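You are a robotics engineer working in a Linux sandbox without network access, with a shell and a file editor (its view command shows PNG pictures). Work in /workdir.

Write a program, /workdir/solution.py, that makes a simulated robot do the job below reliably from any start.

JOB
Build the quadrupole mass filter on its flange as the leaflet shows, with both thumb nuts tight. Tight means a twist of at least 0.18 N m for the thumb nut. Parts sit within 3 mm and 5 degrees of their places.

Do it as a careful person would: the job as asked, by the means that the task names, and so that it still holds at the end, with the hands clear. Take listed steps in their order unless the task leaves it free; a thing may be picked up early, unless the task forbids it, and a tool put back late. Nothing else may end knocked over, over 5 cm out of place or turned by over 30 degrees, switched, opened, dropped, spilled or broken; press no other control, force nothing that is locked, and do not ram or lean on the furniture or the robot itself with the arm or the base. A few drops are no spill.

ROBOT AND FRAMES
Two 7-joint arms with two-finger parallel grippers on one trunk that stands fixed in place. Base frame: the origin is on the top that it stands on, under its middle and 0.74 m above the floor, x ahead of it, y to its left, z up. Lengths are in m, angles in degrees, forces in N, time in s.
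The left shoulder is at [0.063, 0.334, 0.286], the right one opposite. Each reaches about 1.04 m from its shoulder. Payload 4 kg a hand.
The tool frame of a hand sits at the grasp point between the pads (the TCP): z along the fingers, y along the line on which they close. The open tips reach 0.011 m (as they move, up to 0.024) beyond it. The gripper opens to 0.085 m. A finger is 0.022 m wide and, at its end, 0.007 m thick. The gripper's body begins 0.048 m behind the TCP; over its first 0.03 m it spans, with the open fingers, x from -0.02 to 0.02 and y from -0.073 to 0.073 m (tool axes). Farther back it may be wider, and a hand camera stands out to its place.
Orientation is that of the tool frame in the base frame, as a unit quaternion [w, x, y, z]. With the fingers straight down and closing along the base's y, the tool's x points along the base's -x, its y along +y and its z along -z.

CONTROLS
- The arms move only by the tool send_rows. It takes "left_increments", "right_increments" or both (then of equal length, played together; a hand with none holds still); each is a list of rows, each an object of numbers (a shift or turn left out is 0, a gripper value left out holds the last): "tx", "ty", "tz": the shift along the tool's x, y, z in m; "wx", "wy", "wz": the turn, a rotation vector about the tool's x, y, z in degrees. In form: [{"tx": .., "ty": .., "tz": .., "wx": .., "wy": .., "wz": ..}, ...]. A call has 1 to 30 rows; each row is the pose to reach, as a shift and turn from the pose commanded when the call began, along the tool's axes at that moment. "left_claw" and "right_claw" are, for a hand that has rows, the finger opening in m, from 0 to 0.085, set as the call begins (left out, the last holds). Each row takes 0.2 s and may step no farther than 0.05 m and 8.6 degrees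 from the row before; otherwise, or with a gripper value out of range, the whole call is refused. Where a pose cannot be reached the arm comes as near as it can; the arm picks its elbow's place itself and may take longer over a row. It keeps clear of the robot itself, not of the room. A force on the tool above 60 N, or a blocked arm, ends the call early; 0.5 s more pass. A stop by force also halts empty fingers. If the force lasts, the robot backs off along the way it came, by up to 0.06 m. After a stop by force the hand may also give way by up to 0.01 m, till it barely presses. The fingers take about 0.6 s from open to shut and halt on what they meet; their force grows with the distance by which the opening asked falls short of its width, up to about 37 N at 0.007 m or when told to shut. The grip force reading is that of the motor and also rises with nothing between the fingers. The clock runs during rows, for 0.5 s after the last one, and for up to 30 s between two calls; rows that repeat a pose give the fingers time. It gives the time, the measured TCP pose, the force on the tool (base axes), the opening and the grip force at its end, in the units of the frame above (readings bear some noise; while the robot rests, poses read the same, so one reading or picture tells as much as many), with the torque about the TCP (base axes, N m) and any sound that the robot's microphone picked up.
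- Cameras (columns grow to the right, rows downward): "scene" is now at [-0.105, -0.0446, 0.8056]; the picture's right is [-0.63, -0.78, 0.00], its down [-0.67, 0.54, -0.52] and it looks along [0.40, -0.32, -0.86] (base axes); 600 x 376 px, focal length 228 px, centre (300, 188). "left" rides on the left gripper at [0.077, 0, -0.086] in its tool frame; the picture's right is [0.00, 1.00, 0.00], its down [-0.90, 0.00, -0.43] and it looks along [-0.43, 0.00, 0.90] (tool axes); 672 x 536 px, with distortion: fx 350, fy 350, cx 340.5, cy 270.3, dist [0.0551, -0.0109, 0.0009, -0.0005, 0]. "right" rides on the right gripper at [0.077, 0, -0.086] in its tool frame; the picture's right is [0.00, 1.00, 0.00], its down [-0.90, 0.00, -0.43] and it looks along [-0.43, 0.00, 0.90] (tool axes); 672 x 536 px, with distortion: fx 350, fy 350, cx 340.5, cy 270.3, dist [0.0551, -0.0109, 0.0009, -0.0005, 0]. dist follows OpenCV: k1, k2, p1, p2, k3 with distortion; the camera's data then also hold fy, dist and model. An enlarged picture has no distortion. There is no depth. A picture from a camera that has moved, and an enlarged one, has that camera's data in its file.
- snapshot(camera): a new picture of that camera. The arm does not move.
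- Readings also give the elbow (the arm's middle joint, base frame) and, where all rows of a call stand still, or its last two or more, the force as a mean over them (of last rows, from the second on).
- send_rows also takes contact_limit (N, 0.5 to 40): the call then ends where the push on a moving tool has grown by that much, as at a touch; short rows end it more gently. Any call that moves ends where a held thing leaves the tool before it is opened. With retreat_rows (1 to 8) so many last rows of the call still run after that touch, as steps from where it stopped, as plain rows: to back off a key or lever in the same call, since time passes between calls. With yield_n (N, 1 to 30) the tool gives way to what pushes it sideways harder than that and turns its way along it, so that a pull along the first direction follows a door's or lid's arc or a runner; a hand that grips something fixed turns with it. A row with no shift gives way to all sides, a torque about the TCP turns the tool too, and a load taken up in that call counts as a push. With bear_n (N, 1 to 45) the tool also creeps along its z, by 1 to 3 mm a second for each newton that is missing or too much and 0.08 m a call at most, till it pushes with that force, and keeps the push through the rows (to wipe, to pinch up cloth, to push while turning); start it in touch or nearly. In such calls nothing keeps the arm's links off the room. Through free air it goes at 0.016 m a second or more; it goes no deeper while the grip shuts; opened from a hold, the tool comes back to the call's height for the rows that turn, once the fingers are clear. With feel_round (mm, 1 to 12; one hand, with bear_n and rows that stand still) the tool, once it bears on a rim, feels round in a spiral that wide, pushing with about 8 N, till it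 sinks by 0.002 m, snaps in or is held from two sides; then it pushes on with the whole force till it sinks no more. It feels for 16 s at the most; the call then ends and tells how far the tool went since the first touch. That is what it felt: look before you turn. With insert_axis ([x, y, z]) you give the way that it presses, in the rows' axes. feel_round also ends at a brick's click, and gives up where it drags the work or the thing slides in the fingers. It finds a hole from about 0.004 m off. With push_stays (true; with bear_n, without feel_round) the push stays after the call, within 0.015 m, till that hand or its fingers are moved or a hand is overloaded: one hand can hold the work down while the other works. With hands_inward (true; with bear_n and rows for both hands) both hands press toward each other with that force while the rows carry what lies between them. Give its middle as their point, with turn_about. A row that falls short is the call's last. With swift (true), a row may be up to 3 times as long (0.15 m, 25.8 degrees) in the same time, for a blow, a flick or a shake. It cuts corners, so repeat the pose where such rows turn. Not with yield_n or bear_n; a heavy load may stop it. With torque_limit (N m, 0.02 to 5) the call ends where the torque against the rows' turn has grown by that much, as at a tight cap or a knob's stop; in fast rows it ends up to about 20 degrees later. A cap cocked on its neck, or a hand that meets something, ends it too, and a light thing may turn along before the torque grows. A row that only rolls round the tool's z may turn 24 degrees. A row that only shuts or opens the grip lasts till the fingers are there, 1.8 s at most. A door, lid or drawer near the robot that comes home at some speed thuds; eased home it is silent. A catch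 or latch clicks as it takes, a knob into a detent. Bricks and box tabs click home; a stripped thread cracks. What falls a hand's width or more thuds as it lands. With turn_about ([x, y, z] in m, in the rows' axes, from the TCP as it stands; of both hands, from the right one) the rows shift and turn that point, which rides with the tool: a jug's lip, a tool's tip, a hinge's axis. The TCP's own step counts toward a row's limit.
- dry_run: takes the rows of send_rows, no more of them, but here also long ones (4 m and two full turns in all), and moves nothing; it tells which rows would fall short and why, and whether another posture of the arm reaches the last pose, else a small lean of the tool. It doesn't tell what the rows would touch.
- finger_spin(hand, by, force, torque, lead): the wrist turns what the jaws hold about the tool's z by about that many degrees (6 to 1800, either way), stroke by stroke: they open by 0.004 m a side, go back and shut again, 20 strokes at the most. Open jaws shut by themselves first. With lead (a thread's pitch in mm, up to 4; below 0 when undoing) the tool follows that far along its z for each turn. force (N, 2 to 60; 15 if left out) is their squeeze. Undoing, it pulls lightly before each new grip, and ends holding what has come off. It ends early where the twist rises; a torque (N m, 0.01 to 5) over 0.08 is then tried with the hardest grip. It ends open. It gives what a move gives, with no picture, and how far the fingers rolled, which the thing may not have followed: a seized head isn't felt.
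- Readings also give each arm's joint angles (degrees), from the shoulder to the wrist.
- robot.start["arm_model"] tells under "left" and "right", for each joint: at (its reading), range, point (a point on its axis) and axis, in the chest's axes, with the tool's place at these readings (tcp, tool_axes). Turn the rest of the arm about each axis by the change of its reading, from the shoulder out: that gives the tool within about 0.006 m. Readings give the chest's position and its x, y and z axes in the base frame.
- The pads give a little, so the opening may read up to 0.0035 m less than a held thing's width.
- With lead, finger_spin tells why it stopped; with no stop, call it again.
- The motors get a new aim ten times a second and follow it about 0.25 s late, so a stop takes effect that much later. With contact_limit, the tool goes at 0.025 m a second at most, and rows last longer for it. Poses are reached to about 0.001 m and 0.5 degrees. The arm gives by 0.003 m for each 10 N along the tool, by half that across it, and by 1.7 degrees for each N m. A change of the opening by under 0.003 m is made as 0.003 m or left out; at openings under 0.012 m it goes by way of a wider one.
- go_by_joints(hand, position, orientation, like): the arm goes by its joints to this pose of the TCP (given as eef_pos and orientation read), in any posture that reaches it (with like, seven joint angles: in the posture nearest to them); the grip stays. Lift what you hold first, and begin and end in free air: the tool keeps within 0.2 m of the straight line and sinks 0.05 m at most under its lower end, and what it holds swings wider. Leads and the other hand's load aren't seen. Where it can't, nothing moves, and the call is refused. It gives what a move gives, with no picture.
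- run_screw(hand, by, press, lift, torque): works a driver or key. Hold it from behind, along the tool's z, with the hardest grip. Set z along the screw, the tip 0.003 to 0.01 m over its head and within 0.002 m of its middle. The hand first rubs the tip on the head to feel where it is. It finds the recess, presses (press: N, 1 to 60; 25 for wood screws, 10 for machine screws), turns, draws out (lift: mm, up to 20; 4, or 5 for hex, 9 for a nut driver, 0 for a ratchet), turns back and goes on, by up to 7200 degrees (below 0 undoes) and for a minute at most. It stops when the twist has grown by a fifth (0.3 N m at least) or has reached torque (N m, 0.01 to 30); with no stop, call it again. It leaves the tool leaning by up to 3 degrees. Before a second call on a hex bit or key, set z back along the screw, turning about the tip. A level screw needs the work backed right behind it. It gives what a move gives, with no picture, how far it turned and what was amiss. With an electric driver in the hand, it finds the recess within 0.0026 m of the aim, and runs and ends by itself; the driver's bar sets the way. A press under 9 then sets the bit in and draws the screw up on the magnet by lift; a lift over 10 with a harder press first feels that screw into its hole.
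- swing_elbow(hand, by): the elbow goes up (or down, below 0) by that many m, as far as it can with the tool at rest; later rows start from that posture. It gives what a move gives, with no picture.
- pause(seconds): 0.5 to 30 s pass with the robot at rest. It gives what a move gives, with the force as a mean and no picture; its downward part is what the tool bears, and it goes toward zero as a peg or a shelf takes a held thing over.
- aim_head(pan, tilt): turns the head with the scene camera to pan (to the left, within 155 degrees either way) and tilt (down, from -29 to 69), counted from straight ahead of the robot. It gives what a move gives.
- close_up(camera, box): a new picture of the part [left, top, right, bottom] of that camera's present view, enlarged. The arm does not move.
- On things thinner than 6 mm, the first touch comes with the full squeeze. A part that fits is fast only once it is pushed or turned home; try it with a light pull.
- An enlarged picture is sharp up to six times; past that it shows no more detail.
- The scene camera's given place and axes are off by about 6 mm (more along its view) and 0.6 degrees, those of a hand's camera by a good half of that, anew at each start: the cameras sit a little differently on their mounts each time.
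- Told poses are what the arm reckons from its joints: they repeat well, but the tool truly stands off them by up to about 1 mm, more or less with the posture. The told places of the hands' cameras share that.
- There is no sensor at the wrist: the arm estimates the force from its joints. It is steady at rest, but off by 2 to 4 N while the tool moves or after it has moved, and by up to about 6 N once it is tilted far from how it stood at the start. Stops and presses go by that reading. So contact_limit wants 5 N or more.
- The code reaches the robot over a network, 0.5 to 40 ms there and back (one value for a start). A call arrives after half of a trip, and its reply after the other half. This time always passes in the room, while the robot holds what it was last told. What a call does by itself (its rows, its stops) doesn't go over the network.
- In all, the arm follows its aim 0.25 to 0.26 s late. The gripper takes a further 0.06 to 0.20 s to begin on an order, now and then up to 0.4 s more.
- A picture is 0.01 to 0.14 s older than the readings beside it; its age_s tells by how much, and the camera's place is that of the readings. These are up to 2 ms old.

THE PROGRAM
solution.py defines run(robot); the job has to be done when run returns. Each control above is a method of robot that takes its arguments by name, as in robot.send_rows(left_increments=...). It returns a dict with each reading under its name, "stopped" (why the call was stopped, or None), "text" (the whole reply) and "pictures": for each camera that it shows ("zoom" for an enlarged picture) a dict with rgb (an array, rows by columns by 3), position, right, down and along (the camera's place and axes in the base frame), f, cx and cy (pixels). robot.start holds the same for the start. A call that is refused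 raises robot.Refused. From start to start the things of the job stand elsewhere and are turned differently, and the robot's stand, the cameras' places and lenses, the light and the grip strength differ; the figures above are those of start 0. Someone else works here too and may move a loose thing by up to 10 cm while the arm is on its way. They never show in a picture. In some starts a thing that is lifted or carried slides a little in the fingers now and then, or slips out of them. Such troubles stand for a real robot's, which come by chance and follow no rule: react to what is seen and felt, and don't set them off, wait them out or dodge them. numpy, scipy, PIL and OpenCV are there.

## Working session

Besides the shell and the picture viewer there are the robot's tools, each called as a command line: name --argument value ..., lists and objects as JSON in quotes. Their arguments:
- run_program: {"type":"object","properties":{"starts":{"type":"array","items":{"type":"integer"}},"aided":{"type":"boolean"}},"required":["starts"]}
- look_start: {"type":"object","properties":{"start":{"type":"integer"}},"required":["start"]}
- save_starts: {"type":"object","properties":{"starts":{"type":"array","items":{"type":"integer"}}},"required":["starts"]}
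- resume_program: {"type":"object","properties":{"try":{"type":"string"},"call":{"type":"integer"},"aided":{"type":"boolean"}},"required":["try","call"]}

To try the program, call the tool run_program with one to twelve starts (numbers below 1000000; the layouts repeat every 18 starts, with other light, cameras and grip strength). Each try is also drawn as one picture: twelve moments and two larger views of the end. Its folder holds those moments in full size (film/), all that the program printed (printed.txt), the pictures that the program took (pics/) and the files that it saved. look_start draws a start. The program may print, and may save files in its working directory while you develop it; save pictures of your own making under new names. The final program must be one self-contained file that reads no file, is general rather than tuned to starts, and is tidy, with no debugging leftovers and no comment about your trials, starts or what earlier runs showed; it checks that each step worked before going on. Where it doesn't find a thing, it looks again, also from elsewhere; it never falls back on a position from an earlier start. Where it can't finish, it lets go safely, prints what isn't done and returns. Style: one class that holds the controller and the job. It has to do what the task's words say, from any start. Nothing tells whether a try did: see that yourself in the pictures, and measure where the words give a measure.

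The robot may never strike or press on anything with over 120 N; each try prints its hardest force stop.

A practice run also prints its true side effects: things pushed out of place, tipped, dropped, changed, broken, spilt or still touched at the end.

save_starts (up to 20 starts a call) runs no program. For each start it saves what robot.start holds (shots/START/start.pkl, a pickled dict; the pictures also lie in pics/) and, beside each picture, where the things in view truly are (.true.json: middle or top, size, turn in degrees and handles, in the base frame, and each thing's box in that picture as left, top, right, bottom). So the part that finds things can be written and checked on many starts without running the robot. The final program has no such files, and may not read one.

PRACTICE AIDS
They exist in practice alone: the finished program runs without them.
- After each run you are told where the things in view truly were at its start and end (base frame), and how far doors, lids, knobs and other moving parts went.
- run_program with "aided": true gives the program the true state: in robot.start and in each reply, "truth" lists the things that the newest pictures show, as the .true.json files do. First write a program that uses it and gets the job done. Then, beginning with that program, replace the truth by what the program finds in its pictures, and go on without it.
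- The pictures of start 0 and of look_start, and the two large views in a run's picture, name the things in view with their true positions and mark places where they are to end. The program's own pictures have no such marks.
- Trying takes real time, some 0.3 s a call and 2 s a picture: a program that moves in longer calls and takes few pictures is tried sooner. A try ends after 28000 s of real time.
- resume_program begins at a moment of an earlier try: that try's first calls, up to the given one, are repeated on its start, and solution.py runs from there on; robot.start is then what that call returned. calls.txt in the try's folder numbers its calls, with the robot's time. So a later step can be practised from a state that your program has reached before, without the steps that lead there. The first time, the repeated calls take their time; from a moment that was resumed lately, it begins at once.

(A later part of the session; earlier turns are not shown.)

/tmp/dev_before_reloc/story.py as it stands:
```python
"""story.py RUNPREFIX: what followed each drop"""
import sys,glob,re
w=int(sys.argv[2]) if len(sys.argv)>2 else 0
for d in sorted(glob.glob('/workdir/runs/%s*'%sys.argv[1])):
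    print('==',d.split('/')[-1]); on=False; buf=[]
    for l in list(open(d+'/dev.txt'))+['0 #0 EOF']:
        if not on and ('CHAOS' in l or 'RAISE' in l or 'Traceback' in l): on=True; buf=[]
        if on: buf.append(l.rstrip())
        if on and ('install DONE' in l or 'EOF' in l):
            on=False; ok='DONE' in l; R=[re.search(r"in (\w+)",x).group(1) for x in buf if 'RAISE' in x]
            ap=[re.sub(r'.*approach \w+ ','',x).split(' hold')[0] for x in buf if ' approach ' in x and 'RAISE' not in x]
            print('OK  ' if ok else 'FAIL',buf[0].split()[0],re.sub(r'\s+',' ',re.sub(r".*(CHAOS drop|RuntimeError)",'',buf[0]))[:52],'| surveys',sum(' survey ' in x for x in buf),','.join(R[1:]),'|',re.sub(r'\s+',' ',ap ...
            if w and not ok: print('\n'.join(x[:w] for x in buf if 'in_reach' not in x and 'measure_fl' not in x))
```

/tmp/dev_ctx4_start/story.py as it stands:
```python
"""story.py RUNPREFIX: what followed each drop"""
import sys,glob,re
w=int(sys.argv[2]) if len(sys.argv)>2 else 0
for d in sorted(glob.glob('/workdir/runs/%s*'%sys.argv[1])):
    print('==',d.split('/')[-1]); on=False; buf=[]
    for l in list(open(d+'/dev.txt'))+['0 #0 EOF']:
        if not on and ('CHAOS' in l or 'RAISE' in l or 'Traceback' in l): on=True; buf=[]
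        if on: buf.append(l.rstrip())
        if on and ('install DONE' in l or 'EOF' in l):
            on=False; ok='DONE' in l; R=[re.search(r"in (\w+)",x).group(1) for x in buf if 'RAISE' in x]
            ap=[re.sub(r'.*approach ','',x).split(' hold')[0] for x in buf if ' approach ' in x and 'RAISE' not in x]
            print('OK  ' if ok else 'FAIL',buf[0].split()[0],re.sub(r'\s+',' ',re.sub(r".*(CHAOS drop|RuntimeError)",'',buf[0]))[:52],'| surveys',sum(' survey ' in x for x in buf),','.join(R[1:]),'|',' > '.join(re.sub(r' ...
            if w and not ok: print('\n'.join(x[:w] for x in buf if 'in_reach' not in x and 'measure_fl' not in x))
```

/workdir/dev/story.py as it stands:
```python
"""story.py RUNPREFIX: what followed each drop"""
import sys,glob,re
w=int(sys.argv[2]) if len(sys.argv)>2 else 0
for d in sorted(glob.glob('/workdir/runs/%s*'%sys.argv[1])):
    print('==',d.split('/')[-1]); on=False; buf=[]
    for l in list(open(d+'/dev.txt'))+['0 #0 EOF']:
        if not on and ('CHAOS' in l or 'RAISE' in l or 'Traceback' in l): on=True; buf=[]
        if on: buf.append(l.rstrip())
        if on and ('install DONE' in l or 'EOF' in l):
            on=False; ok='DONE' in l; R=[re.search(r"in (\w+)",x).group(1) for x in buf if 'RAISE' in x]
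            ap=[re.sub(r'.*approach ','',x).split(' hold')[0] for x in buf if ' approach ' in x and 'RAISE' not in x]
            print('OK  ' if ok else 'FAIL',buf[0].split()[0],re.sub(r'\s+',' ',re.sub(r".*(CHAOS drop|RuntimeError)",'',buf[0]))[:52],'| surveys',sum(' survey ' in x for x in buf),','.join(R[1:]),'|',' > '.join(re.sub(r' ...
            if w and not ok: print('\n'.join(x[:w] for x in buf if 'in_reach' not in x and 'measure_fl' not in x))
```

run_program --starts '[0,3,4,7,10,13,15,17]' --aided true

```text
start 0: the program ran to its end; ended at 772 s after 617 calls; force stops 0; side effects: none; picture: runs/025_start0/film.png
truly, at the start (base frame, m): entrance lens middle [0.038, -0.2, 0.018], turned -4.0 degrees; white pole collar middle [0.159, -0.225, 0.024], turned -173.0 degrees; pink pole collar middle [0.163, -0.133, 0.022], turned -4.0 degrees; exit lens middle [0.043, -0.124, 0.02], turned -4.0 degrees; pole rod middle [0.601, -0.121, 0.058], turned -12.0 degrees; pole rod middle [0.644, -0.13, 0.058], turned -12.0 degrees; pole rod middle [0.687, -0.139, 0.058], turned -12.0 degrees; pole rod middle [0.73, -0.149, 0.058], turned -12.0 degrees; long sleeve middle [0.589, -0.176, 0.04], turned -12.0 degrees; short spacer middle [0.651, -0.18, 0.016], turned 15.0 degrees; long sleeve middle [0.718, -0.203, 0.04], turned -12.0 degrees; short spacer middle [0.62, -0.224, 0.016], turned -159.0 degrees; thumb nut middle [0.584, -0.21, 0.016], turned 80.0 degrees; thumb nut middle [0.674, -0.229, 0.016], turned -6.0 degrees; quadrupole leaflet middle [0.637, 0.151, 0.133], turned -13.0 degrees; pole board middle [0.654, -0.19, 0.019], turned -12.0 degrees
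truly, at the end (base frame, m): entrance lens middle [0.381, -0.19, 0.026], turned -180.0 degrees; white pole collar middle [0.381, -0.189, 0.035], turned -180.0 degrees; pink pole collar middle [0.381, -0.19, 0.113], turned 0.0 degrees; exit lens middle [0.38, -0.19, 0.138], turned 0.0 degrees; pole rod middle [0.389, -0.198, 0.081], turned -3.0 degrees; pole rod middle [0.372, -0.182, 0.081], turned -1.0 degrees; pole rod middle [0.389, -0.181, 0.081], turned -36.0 degrees; pole rod middle [0.372, -0.198, 0.081], turned -4.0 degrees; long sleeve middle [0.346, -0.19, 0.075], turned -10.0 degrees; short spacer middle [0.414, -0.19, 0.127], turned -118.0 degrees; long sleeve middle [0.415, -0.19, 0.075], turned -25.0 degrees; short spacer middle [0.346, -0.19, 0.127], turned -143.0 degrees; thumb nut middle [0.414, -0.19, 0.15], turned 45.0 degrees; thumb nut middle [0.346, -0.19, 0.15], turned -35.0 degrees; blue lab t-shirt middle [0.267, 0.042, 0.044], its own corners (two of the hem, then the upper outer ends) [[0.276, -0.052, 0.004], [0.248, 0.052, 0.002], [0.396, -0.038, 0.012], [0.208, -0.027, 0.001]], the middle of its top edge [0.3, 0.153, 0.004], 12% lying open; quadrupole leaflet middle [0.637, 0.151, 0.133], turned -13.0 degrees
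Setback: the entrance lens slipped out of the fingers.
Setback: the entrance lens cannot be brought to the flange.
Setback: the rod slipped out of the fingers.
Setback: the fingers did not shut on the spacer.
Setback: the nut slipped out of the fingers.
The mass filter is built, and both thumb nuts are tight.

start 3: the program ran to its end; ended at 802 s after 512 calls; force stops 0; side effects: none; picture: runs/025_start3/film.png
truly, at the start (base frame, m): entrance lens middle [0.056, -0.231, 0.018], turned -2.0 degrees; white pole collar middle [0.176, -0.234, 0.024], turned -2.0 degrees; pink pole collar middle [0.168, -0.171, 0.022], turned 176.0 degrees; exit lens middle [0.058, -0.155, 0.02], turned -2.0 degrees; pole rod middle [0.582, -0.142, 0.058], turned 5.0 degrees; pole rod middle [0.626, -0.138, 0.058], turned 5.0 degrees; pole rod middle [0.67, -0.135, 0.058], turned 5.0 degrees; pole rod middle [0.714, -0.131, 0.058], turned 5.0 degrees; long sleeve middle [0.587, -0.198, 0.04], turned 5.0 degrees; long sleeve middle [0.718, -0.187, 0.04], turned 5.0 degrees; short spacer middle [0.666, -0.184, 0.016], turned -77.0 degrees; thumb nut middle [0.646, -0.232, 0.016], turned 32.0 degrees; thumb nut middle [0.698, -0.241, 0.016], turned 5.0 degrees; blue lab t-shirt middle [0.267, 0.042, 0.044], its own corners (two of the hem, then the upper outer ends) [[0.276, -0.052, 0.004], [0.248, 0.052, 0.002], [0.396, -0.039, 0.012], [0.208, -0.027, 0.001]], the middle of its top edge [0.3, 0.152, 0.004], 12% lying open; quadrupole flange middle [0.38, -0.19, 0.077], turned 0.0 degrees; quadrupole leaflet middle [0.74, 0.044, 0.133], turned 6.0 degrees
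truly, at the end (base frame, m): entrance lens middle [0.288, -0.309, 0.002], turned 120.0 degrees; white pole collar middle [0.175, -0.237, 0.024], turned -2.0 degrees; pink pole collar middle [0.168, -0.174, 0.022], turned 175.0 degrees; exit lens middle [0.058, -0.156, 0.02], turned -2.0 degrees; pole rod middle [0.582, -0.142, 0.058], turned 5.0 degrees; pole rod middle [0.626, -0.138, 0.058], turned 5.0 degrees; pole rod middle [0.67, -0.135, 0.058], turned 5.0 degrees; pole rod middle [0.714, -0.131, 0.058], turned 5.0 degrees; long sleeve middle [0.587, -0.198, 0.04], turned 5.0 degrees; short spacer middle [0.615, -0.185, 0.016], turned 65.0 degrees; long sleeve middle [0.718, -0.187, 0.04], turned 5.0 degrees; short spacer middle [0.666, -0.184, 0.016], turned -77.0 degrees; thumb nut middle [0.646, -0.232, 0.016], turned 32.0 degrees; thumb nut middle [0.698, -0.241, 0.016], turned 5.0 degrees; blue lab t-shirt middle [0.267, 0.042, 0.043], its own corners (two of the hem, then the upper outer ends) [[0.276, -0.052, 0.004], [0.248, 0.052, 0.002], [0.397, -0.038, 0.012], [0.208, -0.027, 0.001]], the middle of its top edge [0.3, 0.152, 0.004], 12% lying open
Setback: the entrance lens slipped out of the fingers.
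Setback: the fingers did not shut on the entrance lens.
Setback: the fingers did not shut on the entrance lens.
Setback: the fingers met something on their way to the entrance lens.
Setback: the fingers met something on their way to the entrance lens.
Setback: the fingers did not shut on the entrance lens.
Setback: the fingers met something on their way to the entrance lens.
Setback: there is no way to take the entrance lens.
Setback: there is no way to take the entrance lens.
Setback: there is no way to take the entrance lens.
Setback: there is no way to take the entrance lens.
Setback: there is no way to take the entrance lens.
Setback: there is no way to take the entrance lens.
Setback: there is no way to take the entrance lens.
Setback: there is no way to take the entrance lens.
Not finished: the entrance lens is not in its seat. Still to do: entrance lens, white collar, sleeve, sleeve, pink collar, rod, rod, rod, rod, spacer, spacer, exit lens, nut, nut, tightening the nuts.

start 4: the program ran to its end; ended at 895 s after 637 calls; force stops 0; side effects: none; picture: runs/025_start4/film.png
truly, at the start (base frame, m): entrance lens middle [0.047, -0.225, 0.018], turned 2.0 degrees; white pole collar middle [0.167, -0.222, 0.024], turned 2.0 degrees; pink pole collar middle [0.165, -0.146, 0.022], turned 2.0 degrees; exit lens middle [0.045, -0.149, 0.02], turned 2.0 degrees; pole rod middle [0.597, -0.125, 0.058], turned -8.0 degrees; pole rod middle [0.64, -0.131, 0.058], turned -8.0 degrees; pole rod middle [0.684, -0.137, 0.058], turned -8.0 degrees; pole rod middle [0.727, -0.143, 0.058], turned -8.0 degrees; long sleeve middle [0.589, -0.18, 0.04], turned -8.0 degrees; short spacer middle [0.648, -0.162, 0.016], turned 80.0 degrees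; long sleeve middle [0.72, -0.198, 0.04], turned -8.0 degrees; short spacer middle [0.648, -0.217, 0.016], turned 101.0 degrees; thumb nut middle [0.591, -0.22, 0.016], turned 32.0 degrees; thumb nut middle [0.688, -0.246, 0.016], turned -8.0 degrees; quadrupole leaflet middle [0.678, 0.034, 0.133], turned 1.0 degrees; pole board middle [0.654, -0.189, 0.019], turned -8.0 degrees
truly, at the end (base frame, m): entrance lens middle [0.38, -0.19, 0.026], turned 0.0 degrees; white pole collar middle [0.38, -0.19, 0.035], turned 0.0 degrees; pink pole collar middle [0.38, -0.19, 0.113], turned 0.0 degrees; exit lens middle [0.381, -0.19, 0.138], turned -180.0 degrees; pole rod middle [0.388, -0.197, 0.081], turned 8.0 degrees; pole rod middle [0.388, -0.182, 0.081], turned -34.0 degrees; pole rod middle [0.372, -0.182, 0.081], turned 7.0 degrees; pole rod middle [0.372, -0.197, 0.081], turned 147.0 degrees; long sleeve middle [0.346, -0.19, 0.075], turned -22.0 degrees; short spacer middle [0.414, -0.19, 0.127], turned -11.0 degrees; long sleeve middle [0.414, -0.19, 0.075], turned 21.0 degrees; short spacer middle [0.346, -0.19, 0.127], turned 127.0 degrees; thumb nut middle [0.346, -0.19, 0.15], turned 64.0 degrees; thumb nut middle [0.414, -0.19, 0.15], turned -8.0 degrees; blue lab t-shirt middle [0.267, 0.042, 0.044], its own corners (two of the hem, then the upper outer ends) [[0.276, -0.052, 0.004], [0.248, 0.052, 0.002], [0.396, -0.038, 0.012], [0.208, -0.027, 0.001]], the middle of its top edge [0.3, 0.153, 0.004], 12% lying open
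Setback: the sleeve slipped out of the fingers.
Setback: the rod slipped out of the fingers.
Setback: the rod is not where it was seen.
Setback: the rod is not where it was seen.
Setback: the spacer slipped out of the fingers.
Setback: the exit lens slipped out of the fingers.
Setback: the fingers did not shut on the exit lens.
Setback: the fingers did not shut on the exit lens.
The mass filter is built, and both thumb nuts are tight.

start 7: the program ran to its end; ended at 2355 s after 1471 calls; force stops 0; side effects: wq pole3 on the floor; picture: runs/025_start7/film.png
truly, at the start (base frame, m): entrance lens middle [0.053, -0.231, 0.018], turned 9.0 degrees; white pole collar middle [0.185, -0.221, 0.022], turned 91.0 degrees; pink pole collar middle [0.159, -0.137, 0.022], turned 9.0 degrees; exit lens middle [0.041, -0.156, 0.02], turned 9.0 degrees; pole rod middle [0.585, -0.155, 0.058], turned 10.0 degrees; pole rod middle [0.628, -0.148, 0.058], turned 10.0 degrees; pole rod middle [0.672, -0.14, 0.058], turned 10.0 degrees; pole rod middle [0.715, -0.132, 0.058], turned 10.0 degrees; long sleeve middle [0.595, -0.21, 0.04], turned 10.0 degrees; short spacer middle [0.638, -0.203, 0.016], turned 10.0 degrees; long sleeve middle [0.725, -0.187, 0.04], turned 10.0 degrees; short spacer middle [0.691, -0.21, 0.016], turned 9.0 degrees; thumb nut middle [0.607, -0.254, 0.016], turned -45.0 degrees; thumb nut middle [0.691, -0.248, 0.016], turned -141.0 degrees; blue lab t-shirt middle [0.267, 0.042, 0.044], its own corners (two of the hem, then the upper outer ends) [[0.276, -0.052, 0.004], [0.248, 0.052, 0.002], [0.396, -0.039, 0.012], [0.208, -0.027, 0.001]], the middle of its top edge [0.3, 0.152, 0.004], 12% lying open; quadrupole flange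 middle [0.38, -0.19, 0.077], turned 0.0 degrees
truly, at the end (base frame, m): entrance lens middle [0.38, -0.19, 0.026], turned 180.0 degrees; white pole collar middle [0.38, -0.19, 0.035], turned 180.0 degrees; pink pole collar middle [0.38, -0.19, 0.113], turned -1.0 degrees; exit lens middle [0.041, -0.156, 0.02], turned 9.0 degrees; pole rod middle [0.388, -0.182, 0.081], turned 56.0 degrees; pole rod middle [0.372, -0.182, 0.081], turned 20.0 degrees; pole rod middle [0.388, -0.199, 0.081], turned 12.0 degrees; pole rod middle [0.409, -0.536, -0.734], turned -156.0 degrees; long sleeve middle [0.346, -0.19, 0.075], turned -19.0 degrees; long sleeve middle [0.414, -0.19, 0.075], turned -12.0 degrees; thumb nut middle [0.607, -0.254, 0.016], turned -45.0 degrees; thumb nut middle [0.691, -0.248, 0.016], turned -141.0 degrees; lens board middle [0.106, -0.184, 0.008], turned 9.0 degrees; blue lab t-shirt middle [0.267, 0.042, 0.044], its own corners (two of the hem, then the upper outer ends) [[0.276, -0.052, 0.004], [0.248, 0.052, 0.002], [0.396, -0.039, 0.012], [0.208, -0.027, 0.001]], the middle of its top edge [0.3, 0.152, 0.004], 12% lying open; quadrupole flange middle [0.38, -0.19, 0.077], turned 0.0 degrees
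Setback: the sleeve slipped out of the fingers.
Setback: the rod slipped out of the fingers.
Setback: the rod is not where it was seen.
Setback: the rod slipped out of the fingers.
Setback: the rod is not where it was seen.
Setback: the rod is not where it was seen.
Setback: there is no way to take the rod.
Setback: the rod is not where it was seen.
Setback: the rod is not where it was seen.
Setback: no rod is to be seen.
Setback: the rod is not where it was seen.
Setback: the rod is not where it was seen.
Setback: there is no way to take the rod.
Setback: no rod is to be seen.
Setback: no rod is to be seen.
Setback: no rod is to be seen.
Setback: the left arm did not get out of the way.
Setback: the rod is not where it was seen.
Not finished: the rod is not in its seat. Still to do: rod, spacer, spacer, exit lens, nut, nut, tightening the nuts.

start 10: the program ran to its end; ended at 1028 s after 583 calls; force stops 0; side effects: none; picture: runs/025_start10/film.png
truly, at the start (base frame, m): entrance lens middle [0.046, -0.227, 0.018], turned -4.0 degrees; white pole collar middle [0.165, -0.235, 0.024], turned -4.0 degrees; pink pole collar middle [0.188, -0.131, 0.02], turned -132.0 degrees; exit lens middle [0.051, -0.152, 0.02], turned -4.0 degrees; pole rod middle [0.583, -0.13, 0.058], turned -5.0 degrees; pole rod middle [0.627, -0.133, 0.058], turned -5.0 degrees; pole rod middle [0.671, -0.137, 0.058], turned -5.0 degrees; pole rod middle [0.715, -0.14, 0.058], turned -5.0 degrees; long sleeve middle [0.579, -0.186, 0.04], turned -5.0 degrees; short spacer middle [0.677, -0.189, 0.016], turned -18.0 degrees; long sleeve middle [0.71, -0.196, 0.04], turned -5.0 degrees; short spacer middle [0.642, -0.257, 0.016], turned 10.0 degrees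; thumb nut middle [0.574, -0.232, 0.016], turned 75.0 degrees; thumb nut middle [0.713, -0.238, 0.016], turned -103.0 degrees; quadrupole leaflet middle [0.731, 0.042, 0.133], turned 10.0 degrees; pole board middle [0.644, -0.191, 0.019], turned -5.0 degrees
truly, at the end (base frame, m): entrance lens middle [0.38, -0.19, 0.026], turned 0.0 degrees; white pole collar middle [0.354, -0.102, 0.008], turned -2.0 degrees; pink pole collar middle [0.188, -0.131, 0.02], turned -132.0 degrees; exit lens middle [0.051, -0.152, 0.02], turned -4.0 degrees; pole rod middle [0.583, -0.13, 0.058], turned -5.0 degrees; pole rod middle [0.627, -0.133, 0.058], turned -5.0 degrees; pole rod middle [0.671, -0.137, 0.058], turned -5.0 degrees; pole rod middle [0.715, -0.14, 0.058], turned -5.0 degrees; long sleeve middle [0.579, -0.186, 0.04], turned -5.0 degrees; short spacer middle [0.677, -0.189, 0.016], turned -18.0 degrees; long sleeve middle [0.71, -0.196, 0.04], turned -5.0 degrees; short spacer middle [0.642, -0.257, 0.016], turned 10.0 degrees; thumb nut middle [0.574, -0.232, 0.016], turned 75.0 degrees; thumb nut middle [0.713, -0.238, 0.016], turned -103.0 degrees; blue lab t-shirt middle [0.267, 0.042, 0.044], its own corners (two of the hem, then the upper outer ends) [[0.276, -0.052, 0.004], [0.248, 0.052, 0.002], [0.396, -0.038, 0.012], [0.208, -0.027, 0.001]], the middle of its top edge [0.3, 0.153, 0.004], 12% lying open
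Setback: the white collar slipped out of the fingers.
Setback: the fingers met something on their way to the white collar.
Setback: the fingers met something on their way to the white collar.
Setback: the fingers met something on their way to the white collar.
Setback: the fingers met something on their way to the white collar.
Setback: the fingers met something on their way to the white collar.
Setback: the fingers met something on their way to the white collar.
Setback: the fingers met something on their way to the white collar.
Setback: the fingers met something on their way to the white collar.
Setback: the fingers met something on their way to the white collar.
Setback: the fingers met something on their way to the white collar.
Setback: there is no way to take the white collar.
Setback: the fingers met something on their way to the white collar.
Setback: there is no way to take the white collar.
Setback: the fingers met something on their way to the white collar.
Setback: the fingers met something on their way to the white collar.
Not finished: the white collar is not in its seat. Still to do: white collar, sleeve, sleeve, pink collar, rod, rod, rod, rod, spacer, spacer, exit lens, nut, nut, tightening the nuts.

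start 13: the program ran to its end; ended at 1056 s after 688 calls; force stops 0; side effects: none; picture: runs/025_start13/film.png
truly, at the start (base frame, m): entrance lens middle [0.049, -0.235, 0.018], turned 0.0 degrees; white pole collar middle [0.177, -0.256, 0.022], turned 54.0 degrees; pink pole collar middle [0.169, -0.159, 0.022], turned 0.0 degrees; exit lens middle [0.049, -0.159, 0.02], turned 0.0 degrees; pole rod middle [0.581, -0.128, 0.058], turned 3.0 degrees; pole rod middle [0.625, -0.126, 0.058], turned 3.0 degrees; pole rod middle [0.669, -0.123, 0.058], turned 3.0 degrees; pole rod middle [0.713, -0.12, 0.058], turned 3.0 degrees; long sleeve middle [0.584, -0.184, 0.04], turned 3.0 degrees; short spacer middle [0.659, -0.184, 0.016], turned 70.0 degrees; long sleeve middle [0.716, -0.176, 0.04], turned 3.0 degrees; short spacer middle [0.656, -0.227, 0.016], turned 45.0 degrees; thumb nut middle [0.613, -0.234, 0.016], turned 3.0 degrees; thumb nut middle [0.694, -0.23, 0.016], turned 3.0 degrees; blue lab t-shirt middle [0.267, 0.042, 0.044], its own corners (two of the hem, then the upper outer ends) [[0.276, -0.052, 0.004], [0.248, 0.052, 0.002], [0.396, -0.038, 0.012], [0.208, -0.027, 0.001]], the middle of its top edge [0.3, 0.153, 0.004], 12% lying open; quadrupole flange middle [0.38, -0.19, 0.077], turned 0.0 degrees
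truly, at the end (base frame, m): entrance lens middle [0.38, -0.19, 0.026], turned 0.0 degrees; white pole collar middle [0.38, -0.19, 0.035], turned -180.0 degrees; pink pole collar middle [0.38, -0.19, 0.113], turned 0.0 degrees; exit lens middle [0.381, -0.19, 0.138], turned 180.0 degrees; pole rod middle [0.372, -0.182, 0.081], turned 18.0 degrees; pole rod middle [0.388, -0.198, 0.081], turned 0.0 degrees; pole rod middle [0.388, -0.182, 0.081], turned -11.0 degrees; pole rod middle [0.372, -0.198, 0.081], turned -11.0 degrees; long sleeve middle [0.346, -0.19, 0.075], turned -10.0 degrees; short spacer middle [0.414, -0.19, 0.127], turned 53.0 degrees; long sleeve middle [0.414, -0.19, 0.075], turned -100.0 degrees; short spacer middle [0.346, -0.19, 0.127], turned 59.0 degrees; thumb nut middle [0.414, -0.19, 0.15], turned -6.0 degrees; thumb nut middle [0.346, -0.19, 0.15], turned 32.0 degrees; blue lab t-shirt middle [0.267, 0.042, 0.044], its own corners (two of the hem, then the upper outer ends) [[0.276, -0.052, 0.004], [0.248, 0.052, 0.002], [0.396, -0.038, 0.012], [0.208, -0.027, 0.001]], the middle of its top edge [0.3, 0.153, 0.004], 12% lying open
Setback: the white collar slipped out of the fingers.
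Setback: the sleeve slipped out of the fingers.
Setback: the sleeve is not where it was seen.
Setback: the sleeve is not where it was seen.
Setback: the sleeve is not where it was seen.
Setback: the sleeve is not where it was seen.
Setback: the rod slipped out of the fingers.
Setback: the nut slipped out of the fingers.
The mass filter is built, and both thumb nuts are tight.

start 15: the program ran to its end; ended at 1124 s after 700 calls; force stops 0; side effects: none; picture: runs/025_start15/film.png
truly, at the start (base frame, m): entrance lens middle [0.049, -0.217, 0.018], turned -8.0 degrees; white pole collar middle [0.168, -0.233, 0.024], turned -8.0 degrees; pink pole collar middle [0.166, -0.174, 0.022], turned 172.0 degrees; exit lens middle [0.059, -0.141, 0.02], turned -8.0 degrees; pole rod middle [0.582, -0.136, 0.058], turned 3.0 degrees; pole rod middle [0.626, -0.133, 0.058], turned 3.0 degrees; pole rod middle [0.67, -0.131, 0.058], turned 3.0 degrees; pole rod middle [0.714, -0.129, 0.058], turned 3.0 degrees; long sleeve middle [0.585, -0.192, 0.04], turned 3.0 degrees; short spacer middle [0.647, -0.257, 0.016], turned 120.0 degrees; long sleeve middle [0.717, -0.185, 0.04], turned 3.0 degrees; short spacer middle [0.633, -0.205, 0.016], turned 96.0 degrees; thumb nut middle [0.578, -0.23, 0.016], turned -126.0 degrees; thumb nut middle [0.694, -0.238, 0.016], turned 3.0 degrees; quadrupole leaflet middle [0.73, 0.024, 0.133], turned -1.0 degrees; pole board middle [0.651, -0.188, 0.019], turned 3.0 degrees
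truly, at the end (base frame, m): entrance lens middle [0.377, -0.192, 0.026], turned 3.0 degrees; white pole collar middle [0.377, -0.192, 0.035], turned 3.0 degrees; pink pole collar middle [0.166, -0.174, 0.022], turned 172.0 degrees; exit lens middle [0.059, -0.141, 0.02], turned -8.0 degrees; pole rod middle [0.582, -0.136, 0.058], turned 3.0 degrees; pole rod middle [0.626, -0.133, 0.058], turned 3.0 degrees; pole rod middle [0.67, -0.131, 0.058], turned 3.0 degrees; pole rod middle [0.714, -0.129, 0.058], turned 3.0 degrees; long sleeve middle [0.348, -0.184, 0.075], turned 178.0 degrees; short spacer middle [0.647, -0.257, 0.016], turned 120.0 degrees; long sleeve middle [0.343, -0.195, 0.139], turned -3.0 degrees; short spacer middle [0.633, -0.205, 0.016], turned 96.0 degrees; thumb nut middle [0.578, -0.23, 0.016], turned -126.0 degrees; thumb nut middle [0.694, -0.238, 0.016], turned 3.0 degrees; blue lab t-shirt middle [0.267, 0.042, 0.044], its own corners (two of the hem, then the upper outer ends) [[0.276, -0.052, 0.004], [0.248, 0.052, 0.002], [0.396, -0.038, 0.012], [0.208, -0.027, 0.001]], the middle of its top edge [0.3, 0.153, 0.004], 12% lying open
Setback: the sleeve slipped out of the fingers.
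Setback: there is no way to take the sleeve.
Setback: the fingers did not shut on the sleeve.
Not finished: the sleeve is not in its seat. Still to do: sleeve, sleeve, pink collar, rod, rod, rod, rod, spacer, spacer, exit lens, nut, nut, tightening the nuts.

start 17: the program ran to its end; ended at 1934 s after 1309 calls; force stops 0; side effects: none; picture: runs/025_start17/film.png
truly, at the start (base frame, m): entrance lens middle [0.05, -0.228, 0.018], turned 0.0 degrees; white pole collar middle [0.191, -0.261, 0.022], turned 37.0 degrees; pink pole collar middle [0.17, -0.152, 0.022], turned 0.0 degrees; exit lens middle [0.05, -0.152, 0.02], turned 0.0 degrees; pole rod middle [0.581, -0.143, 0.058], turned -9.0 degrees; pole rod middle [0.625, -0.15, 0.058], turned -9.0 degrees; pole rod middle [0.668, -0.157, 0.058], turned -9.0 degrees; pole rod middle [0.711, -0.165, 0.058], turned -9.0 degrees; long sleeve middle [0.572, -0.199, 0.04], turned -9.0 degrees; long sleeve middle [0.702, -0.22, 0.04], turned -9.0 degrees; short spacer middle [0.659, -0.213, 0.016], turned -9.0 degrees; thumb nut middle [0.589, -0.254, 0.016], turned -9.0 degrees; thumb nut middle [0.652, -0.244, 0.016], turned 79.0 degrees; blue lab t-shirt middle [0.267, 0.042, 0.044], its own corners (two of the hem, then the upper outer ends) [[0.276, -0.052, 0.004], [0.248, 0.052, 0.002], [0.396, -0.038, 0.012], [0.208, -0.027, 0.001]], the middle of its top edge [0.3, 0.153, 0.004], 12% lying open; quadrupole flange middle [0.38, -0.19, 0.077], turned 0.0 degrees; quadrupole leaflet middle [0.65, 0.094, 0.133], turned 2.0 degrees
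truly, at the end (base frame, m): entrance lens middle [0.38, -0.19, 0.026], turned 0.0 degrees; white pole collar middle [0.38, -0.19, 0.035], turned 180.0 degrees; pink pole collar middle [0.38, -0.19, 0.113], turned 0.0 degrees; exit lens middle [0.05, -0.152, 0.02], turned 0.0 degrees; pole rod middle [0.388, -0.181, 0.081], turned -28.0 degrees; pole rod middle [0.388, -0.198, 0.081], turned 5.0 degrees; pole rod middle [0.372, -0.182, 0.081], turned 5.0 degrees; pole rod middle [0.372, -0.198, 0.081], turned -34.0 degrees; long sleeve middle [0.346, -0.19, 0.075], turned -7.0 degrees; short spacer middle [0.346, -0.19, 0.127], turned -119.0 degrees; long sleeve middle [0.414, -0.19, 0.075], turned 18.0 degrees; short spacer middle [0.579, -0.227, 0.015], turned -33.0 degrees; thumb nut middle [0.588, -0.254, 0.016], turned -9.0 degrees; thumb nut middle [0.652, -0.244, 0.016], turned 78.0 degrees; blue lab t-shirt middle [0.267, 0.042, 0.044], its own corners (two of the hem, then the upper outer ends) [[0.276, -0.052, 0.004], [0.248, 0.052, 0.002], [0.396, -0.038, 0.012], [0.208, -0.027, 0.001]], the middle of its top edge [0.3, 0.153, 0.004], 12% lying open
Setback: the spacer slipped out of the fingers.
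Setback: the spacer slipped out of the fingers.
Setback: the spacer is not where it was seen.
Setback: the spacer is not where it was seen.
Setback: the spacer is not where it was seen.
Setback: the spacer is not where it was seen.
Setback: the spacer is not where it was seen.
Setback: no spacer is to be seen.
Setback: the spacer is not where it was seen.
Setback: the spacer is not where it was seen.
Setback: the spacer is not where it was seen.
Setback: the spacer is not where it was seen.
Setback: no spacer is to be seen.
Setback: there is no way to take the spacer.
Setback: no spacer is to be seen.
Setback: no spacer is to be seen.
Setback: there is no way to take the spacer.
Not finished: the spacer is not in its seat. Still to do: spacer, exit lens, nut, nut, tightening the nuts.
```

```bash
cd /workdir; python3 dev/story.py 025; for s in 3 10; do echo == $s; grep -n -A32 CHAOS runs/025_start$s/dev.txt | cut -c1-250 | head -36; done
```

```text
== 025_start0
OK   93.4  entrance lens [ 231.5 -179.5 180. ] y178.2 t0.4 | surveys 3 carry_to_flange | left entrance lens [ 232.3 -178.7 5.6] y-2.5 t6.5 lean 0 > left entrance lens [ 260.3 -308.7 0.2] y120.2 t0.1 lean 0
OK   474.2  rod [ 512.9 -187.6 149.9] y-117.9 t0.6 | surveys 1  | right rod [ 468.4 -193.2 0. ] y-0.0 t3.7 lean 0
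OK   561.9 ('the fingers did not shut on the spacer') | surveys 1  | right spacer [ 717.7 -189. 8. ] y0.0 t0.1 lean 0
OK   665.1  nut [ 386.6 -188.4 181.2] y179.9 t0.3 | surveys 2  | right nut [ 673.4 -229.1 8.5] y-0.0 t2.3 lean 0
== 025_start10
FAIL 131.7  white collar [ 311.1 -132. 158.4] y178.9 t0.3 | surveys 72 take,take,take,take,take,take,take,take,take,take,approach,take,approach,take,take,install | left white collar [ 353.6 -102.3 -0.3] y-2.0 t0.0 lean 0 > left white collar [ 353.7 -102.2 -0.3] y-2.0 t0.0 lean 0 > left white collar [ 353.6 -102.6 -0.3] y-2.0 t0.0 lean 0
== 025_start13
OK   136.2  white collar [ 177.5 -255.7 176.1] y54.3 t10.5 | surveys 1  | left white collar [ 182.9 -247.6 14.7] y61.6 t12.0 lean 24
OK   249.7  sleeve [ 629.6 -180.8 180.7] y-147.7 t0.2 | surveys 13 approach,approach,approach,approach | left sleeve [ 563.5 -223.1 15.7] y8.2 t90.5 lean 48
OK   638.7  rod [ 623.6 -126.2 180.6] y-165.3 t0.6 | surveys 1  | right rod [ 580.9 -127.9 7.9] y0.0 t0.2 lean 0
OK   927.9  nut [ 385.2 -189.6 180.1] y-179.9 t0.3 | surveys 1  | right nut [ 693.2 -229.2 7.2] y-0.0 t0.2 lean 0
== 025_start15
FAIL 177.2  sleeve [ 347. -189.3 181.2] y-149.7 t0.0 | surveys 18 approach,take,install | DETOUR right sleeve [473. -65.3 7. ] y63.2 t88.9 lean 90 > right sleeve [ 502. -311.7 7.3] y-180.0 t90.2 lean 48 > right sleeve [ 466.1 -379.9 8. ] y177.5 t90.9 lean 48
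== 025_start17
OK   441.5  spacer [ 581.9 -224.3 180.5] y-137.1 t0.3 | surveys 5  | DETOUR right spacer [ 526.3 -209.4 7. ] y166.6 t90.0 lean 72 > right spacer [ 471. -309.2 0. ] y-0.0 t1.1 lean 0
FAIL 554.7  spacer [ 626.7 -209.4 179.6] y-112.2 t0.1 | surveys 164 approach,approach,approach,approach,approach,locate,approach,approach,approach,approach,locate,approach,locate,locate,approach,install | 
== 025_start3
FAIL 97.5  entrance lens [ 178.1 -149.9 115.9] y179.1 t0.4 | surveys 80 take,take,take,take,take,take,approach,approach,approach,approach,approach,approach,approach,approach,install | DETOUR left entrance lens [ 206.9 -121.9 9.9] y10.6 t28.0 lean 0 > DETOUR left entrance lens [ 205.7 -117.7 9.1] y12.2 t26.5 lean 0 > DETOUR left entrance lens [ 204.2 -112.9 5.8] y12.6 t10.8 lean 0
== 025_start4
OK   225.7  sleeve [ 414.2 -190.2 164.2] y-165.2 t0.3 | surveys 0  | 
OK   398.5  rod [ 444.6 -199.5 180.2] y-110.9 t0.8 | surveys 7 approach,approach | right rod [ 440. -200.4 6.6] y-12.1 t90.3 lean 48
OK   642.0  spacer [ 648.2 -161.9 147.1] y-104.9 t0.3 | surveys 1  | right spacer [ 647.4 -161.8 7.7] y0.0 t0.1 lean 12
OK   717.9  exit lens [ 208.9 -114.7 107.4] y79.5 t0.4 | surveys 6 take,take | DETOUR left exit lens [ 223.9 -111.8 5. ] y88.1 t14.8 lean 0 > DETOUR left exit lens [ 230. -114.3 4.3] y87.8 t12.4 lean 0 > left exit lens [ 238.1 -116.6 -0.3] y90.3 t0.0 lean 0
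== 025_start7
OK   226.8  sleeve [ 531.4 -246.3 141.2] y-145.5 t0.9 | surveys 1  | right sleeve [ 490. -258. 0.] y-0.0 t0.0 lean 0
OK   412.9  rod [ 427.4 -176.2 180.5] y-162.1 t0.2 | surveys 8 approach | DETOUR left rod [ 338.6 -282.9 6.3] y-140.6 t90.2 lean -60 > right rod [ 491.4 -310.2 0. ] y-0.0 t4.7 lean 0
FAIL 648.0  rod [ 439. -198.9 180.3] y-117.5 t1.2 | surveys 161 approach,approach,approach,approach,approach,locate,approach,approach,approach,locate,locate,locate,park,approach,install,park | DETOUR right rod [ 575.7 -180.4 16.8] y-171.8 t96.2 lean 60
== 3
15:  97.5 #71 CHAOS drop entrance lens [ 178.1 -149.9  115.9] y179.1 t0.4
16-  97.5 #72 SOUND ['heard: thud']
17- 100.0 #73 let_go at 131.8 F [-2.1, 0.0, 3.4]
18- 101.2 #74 RAISE in play RuntimeError('the entrance lens slipped out of the fingers')
19- 108.0 #79 survey pic15 at [ 207.5 -129.9  133.1] boards ['p', 'l']: entr [ 206 -119   11] t9 s0.64 TRUE [ 207 -121   11] t28 (3.7s)
20- 114.7 #82 examine pic16 [ 206.7 -121.2   11.3] [ 206.8 -121.9   10. ] y10.7 t28.1 s0.63 ERR [-0.3 -0.2  0.3] tt28 (0.3s)
21- 123.1 #85 approach DETOUR left entrance lens [ 206.9 -121.9    9.9] y10.6 t28.0 lean 0 hold [-33.    0.    0.7] open 52 pic17 sup 0.64 0.64 0.64 0.14 0.14 0.14 ERR [-0.2 -0.2  0.2] tt28 (5.3s)
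22- 128.7 #89 RAISE in take RuntimeError('the fingers did not shut on the entrance lens')
23- 131.5 #93 survey pic18 at [ 207.5 -129.9  133.1] boards ['p', 'l']: entr [ 205 -117   10] t25 s0.70 TRUE [ 206 -117   10] t26 (3.5s)
24- 138.0 #96 examine pic19 [ 205.3 -116.9   10.1] [ 205.5 -117.5    8.8] y12.2 t26.2 s0.67 ERR [-0.7  0.1  0.1] tt26 (0.4s)
25- 141.1 #99 survey pic20 at [ 116.8 -194.5   -0.6] boards ['p', 'l']: entr [ 205 -117   11] t23 s0.66 TRUE [ 206 -117   10] t26 (3.8s)
26- 146.2 #102 survey pic21 at [ 205.2 -117.4   11.7] boards ['p', 'l']: entr [ 205 -117   10] t26 s0.77 TRUE [ 206 -117   10] t26 (3.5s)
27- 152.7 #105 examine pic22 [ 205.4 -117.1   10.8] [ 205.6 -117.7    9.5] y12.1 t26.3 s0.64 ERR [-0.6 -0.1  0.8] tt26 (0.4s)
28- 161.4 #108 approach DETOUR left entrance lens [ 205.7 -117.7    9.1] y12.2 t26.5 lean 0 hold [-12.    0.    0.7] open 52 pic23 sup 0.58 0.58 0.58 0.19 0.19 0.19 ERR [-0.5 -0.   0.4] tt26 (5.5s)
29- 166.9 #112 RAISE in take RuntimeError('the fingers did not shut on the entrance lens')
30- 168.1 #114 in_reach NO left [ 260.8 -100.7  262.5] y176.8 t170.5 (0.0s)
31- 168.1 #115 in_reach NO left [ 260.8 -100.7  262.5] y176.8 t170.5 (0.0s)
32- 168.1 #116 in_reach NO left [ 260.8 -100.7  262.5] y176.8 t170.5 (0.0s)
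33- 168.1 #117 in_reach NO left [ 276.5 -150.5  256.4] y179.0 t165.2 (0.0s)
34- 168.1 #118 in_reach NO left [ 276.5 -150.5  256.4] y179.0 t165.2 (0.0s)
35- 168.1 #119 in_reach NO left [ 276.5 -150.5  256.4] y179.0 t165.2 (0.0s)
36- 168.1 #120 in_reach NO left [245.  -50.8 256.6] y175.5 t162.7 (0.0s)
37- 168.1 #121 in_reach NO left [245.  -50.8 256.6] y175.5 t162.7 (0.0s)
38- 175.8 #125 survey pic24 at [ 205.6 -117.7    9.5] boards ['p', 'l']: entr [ 204 -112    8] t8 s0.84 TRUE [ 205 -112    7] t10 (3.7s)
39- 183.7 #128 examine pic25 [ 204.1 -112.7    7.2] [ 204.1 -113.     5.7] y12.5 t10.7 s0.77 ERR [-0.9 -0.7  0.2] tt10 (0.3s)
40- 188.3 #131 survey pic26 at [ 116.6 -194.6   -0.2] boards ['p', 'l']: entr [ 204 -112    6] t11 s0.78 TRUE [ 205 -112    7] t10 (3.6s)
41- 193.2 #134 survey pic27 at [ 204.3 -112.7    6.9] boards ['p', 'l']: entr [ 204 -112    6] t8 s0.86 TRUE [ 205 -112    7] t10 (3.5s)
42- 200.8 #137 examine pic28 [ 204.4 -112.6    7.2] [ 204.4 -112.9    5.7] y12.5 t10.7 s0.76 ERR [-0.6 -0.6  0.2] tt10 (0.4s)
43- 208.5 #140 approach DETOUR left entrance lens [ 204.2 -112.9    5.8] y12.6 t10.8 lean 0 hold [33.   0.   0.7] open 46 pic29 sup 0.74 0.74 0.74 0.13 0.13 0.13 ERR [-0.8 -0.7  0.3] tt10 (4.3s)
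44- 211.7 #142 play MISS left stopped in row 5 (left hand): the force on the too off [0.1 1.1 7.2] F [0.8, -1.4, 1.3] J [62.2, 39.1, -16.3, 114.1, 22.6, 18.9, -107.7] (0.0s)
45- 211.7 #142 RAISE in take RuntimeError('the fingers met something on their way to the entrance lens')
46- 214.5 #146 survey pic30 at [ 204.4 -112.9    5.7] boards ['p', 'l']: entr [ 204 -112    7] t9 s0.86 TRUE [ 205 -112    7] t10 (3.5s)
47- 222.1 #149 examine pic31 [ 204.2 -112.6    6.8] [ 204.2 -112.9    5.4] y12.6 t10.7 s0.84 ERR [-0.8 -0.6 -0.2] tt10 (0.4s)
== 10
27: 131.7 #96 CHAOS drop white collar [ 311.1 -132.   158.4] y178.9 t0.3
28- 131.7 #97 SOUND ['heard: thud']
29- 134.2 #98 let_go at 180.0 F [0.8, 1.7, -1.1]
30- 135.4 #99 RAISE in play RuntimeError('the white collar slipped out of the fingers')
31- 140.7 #103 measure_flange True [ 379.9 -190.2    0. ] y-0.0 t0.1 pic21 sup 0.74 (0.2s)
32- 147.7 #107 measure_flange True [ 380.1 -189.9   -0.2] y-0.0 t0.1 pic23 sup 0.80 (0.2s)
33- 152.5 #111 measure_flange True [ 380.3 -190.     0.1] y-0.0 t0.1 pic25 sup 0.81 (0.2s)
34- 152.5 #112 inspect white collar None pic26 sup 0.11 0.12 0.09 0.10 0.11 0.12  (10.8s)
35- 159.1 #115 survey pic27 at [ 341.  -110.6  188.1] boards ['p', 'l']: whit [ 353 -102    7] t0 s0.91 TRUE [ 354 -102    8] t0 (6.1s)
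36- 171.1 #118 approach left white collar [ 353.6 -102.3   -0.3] y-2.0 t0.0 lean 0 hold [0. 0. 5.] open 46 pic28 sup 0.98 0.97 ERR [-0.4 -0.3 -0.3] tt0 (2.0s)
37- 174.5 #120 play MISS left stopped in row 7 (left hand): the force on the too off [ 0.1 -0.2  4.3] F [-0.9, -0.2, 1.8] J [49.3, 47.8, -10.5, 90.1, 11.5, 42.7, -62.7] (0.0s)
38- 174.5 #120 RAISE in take RuntimeError('the fingers met something on their way to the white collar')
39- 181.2 #124 measure_flange True [ 379.9 -190.     0.1] y-0.0 t0.1 pic29 sup 0.75 (0.2s)
40- 187.8 #128 measure_flange True [ 380.1 -190.2   -0.1] y-0.0 t0.1 pic31 sup 0.80 (0.1s)
41- 192.8 #132 measure_flange True [ 380. -190.   -0.] y-0.0 t0.1 pic33 sup 0.79 (0.2s)
42- 192.8 #133 inspect white collar None pic34 sup 0.09 0.07 0.09 0.09 0.09 0.06  (10.6s)
43- 199.1 #136 survey pic35 at [ 341.  -110.6  188.1] boards ['p', 'l']: whit [ 353 -101    7] t0 s0.90 TRUE [ 354 -102    8] t0 (6.0s)
44- 207.0 #139 survey pic36 at [ 108.  -193.1   -0.6] boards ['p', 'l']: whit [ 353 -101    7] t0 s0.90 TRUE [ 354 -102    8] t0 (2.4s)
45- 213.6 #142 approach left white collar [ 353.7 -102.2   -0.3] y-2.0 t0.0 lean 0 hold [0. 0. 5.] open 46 pic37 sup 0.98 0.97 ERR [-0.3 -0.3 -0.3] tt0 (2.1s)
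46- 216.8 #144 play MISS left stopped in row 6 (left hand): the force on the too off [ 0.4 -1.   4.4] F [0.3, 3.0, 0.1] J [51.5, 47.5, -7.1, 90.0, 8.0, 42.6, -60.2] (0.0s)
47- 216.8 #144 RAISE in take RuntimeError('the fingers met something on their way to the white collar')
48- 223.5 #148 measure_flange True [ 380.1 -190.4    0.1] y-0.0 t0.1 pic38 sup 0.75 (0.2s)
49- 230.5 #152 measure_flange True [ 380.1 -190.1   -0.2] y-0.0 t0.1 pic40 sup 0.81 (0.2s)
50- 235.5 #156 measure_flange True [ 380.1 -189.8   -0.1] y-0.0 t0.1 pic42 sup 0.79 (0.2s)
51- 235.5 #157 inspect white collar None pic43 sup 0.12 0.12 0.12 0.10 0.08 0.09  (11.1s)
52- 243.5 #160 survey pic44 at [ 353.7 -102.    -0. ] boards ['p', 'l']: whit [ 353 -102    7] t0 s0.90 TRUE [ 354 -102    8] t0 (6.2s)
53- 251.6 #163 survey pic45 at [ 107.9 -193.1   -0.5] boards ['p', 'l']: whit [ 353 -102    7] t0 s0.90 TRUE [ 354 -102    8] t0 (2.4s)
54- 251.6 #164 in_reach NO left [ 353.8 -102.2   27.4] y-2.0 t180.0 (0.0s)
55- 251.6 #165 in_reach NO left [ 353.8 -102.2   27.4] y-2.0 t180.0 (0.0s)
56- 259.5 #168 approach left white collar [ 353.6 -102.6   -0.3] y-2.0 t0.0 lean 0 hold [0. 0. 5.] open 46 pic46 sup 0.98 0.98 ERR [-0.4 -0.6 -0.3] tt0 (2.6s)
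57- 262.9 #170 play MISS left stopped in row 7 (left hand): the force on the too off [ 0.5 -0.   4.7] F [0.5, 1.1, 0.9] J [35.1, 53.5, -36.3, 89.2, 38.7, 50.1, 96.1] (0.0s)
58- 262.9 #170 RAISE in take RuntimeError('the fingers met something on their way to the white collar')
59- 268.2 #174 measure_flange True [ 379.9 -190.1    0.1] y-0.0 t0.1 pic47 sup 0.74 (0.2s)
```

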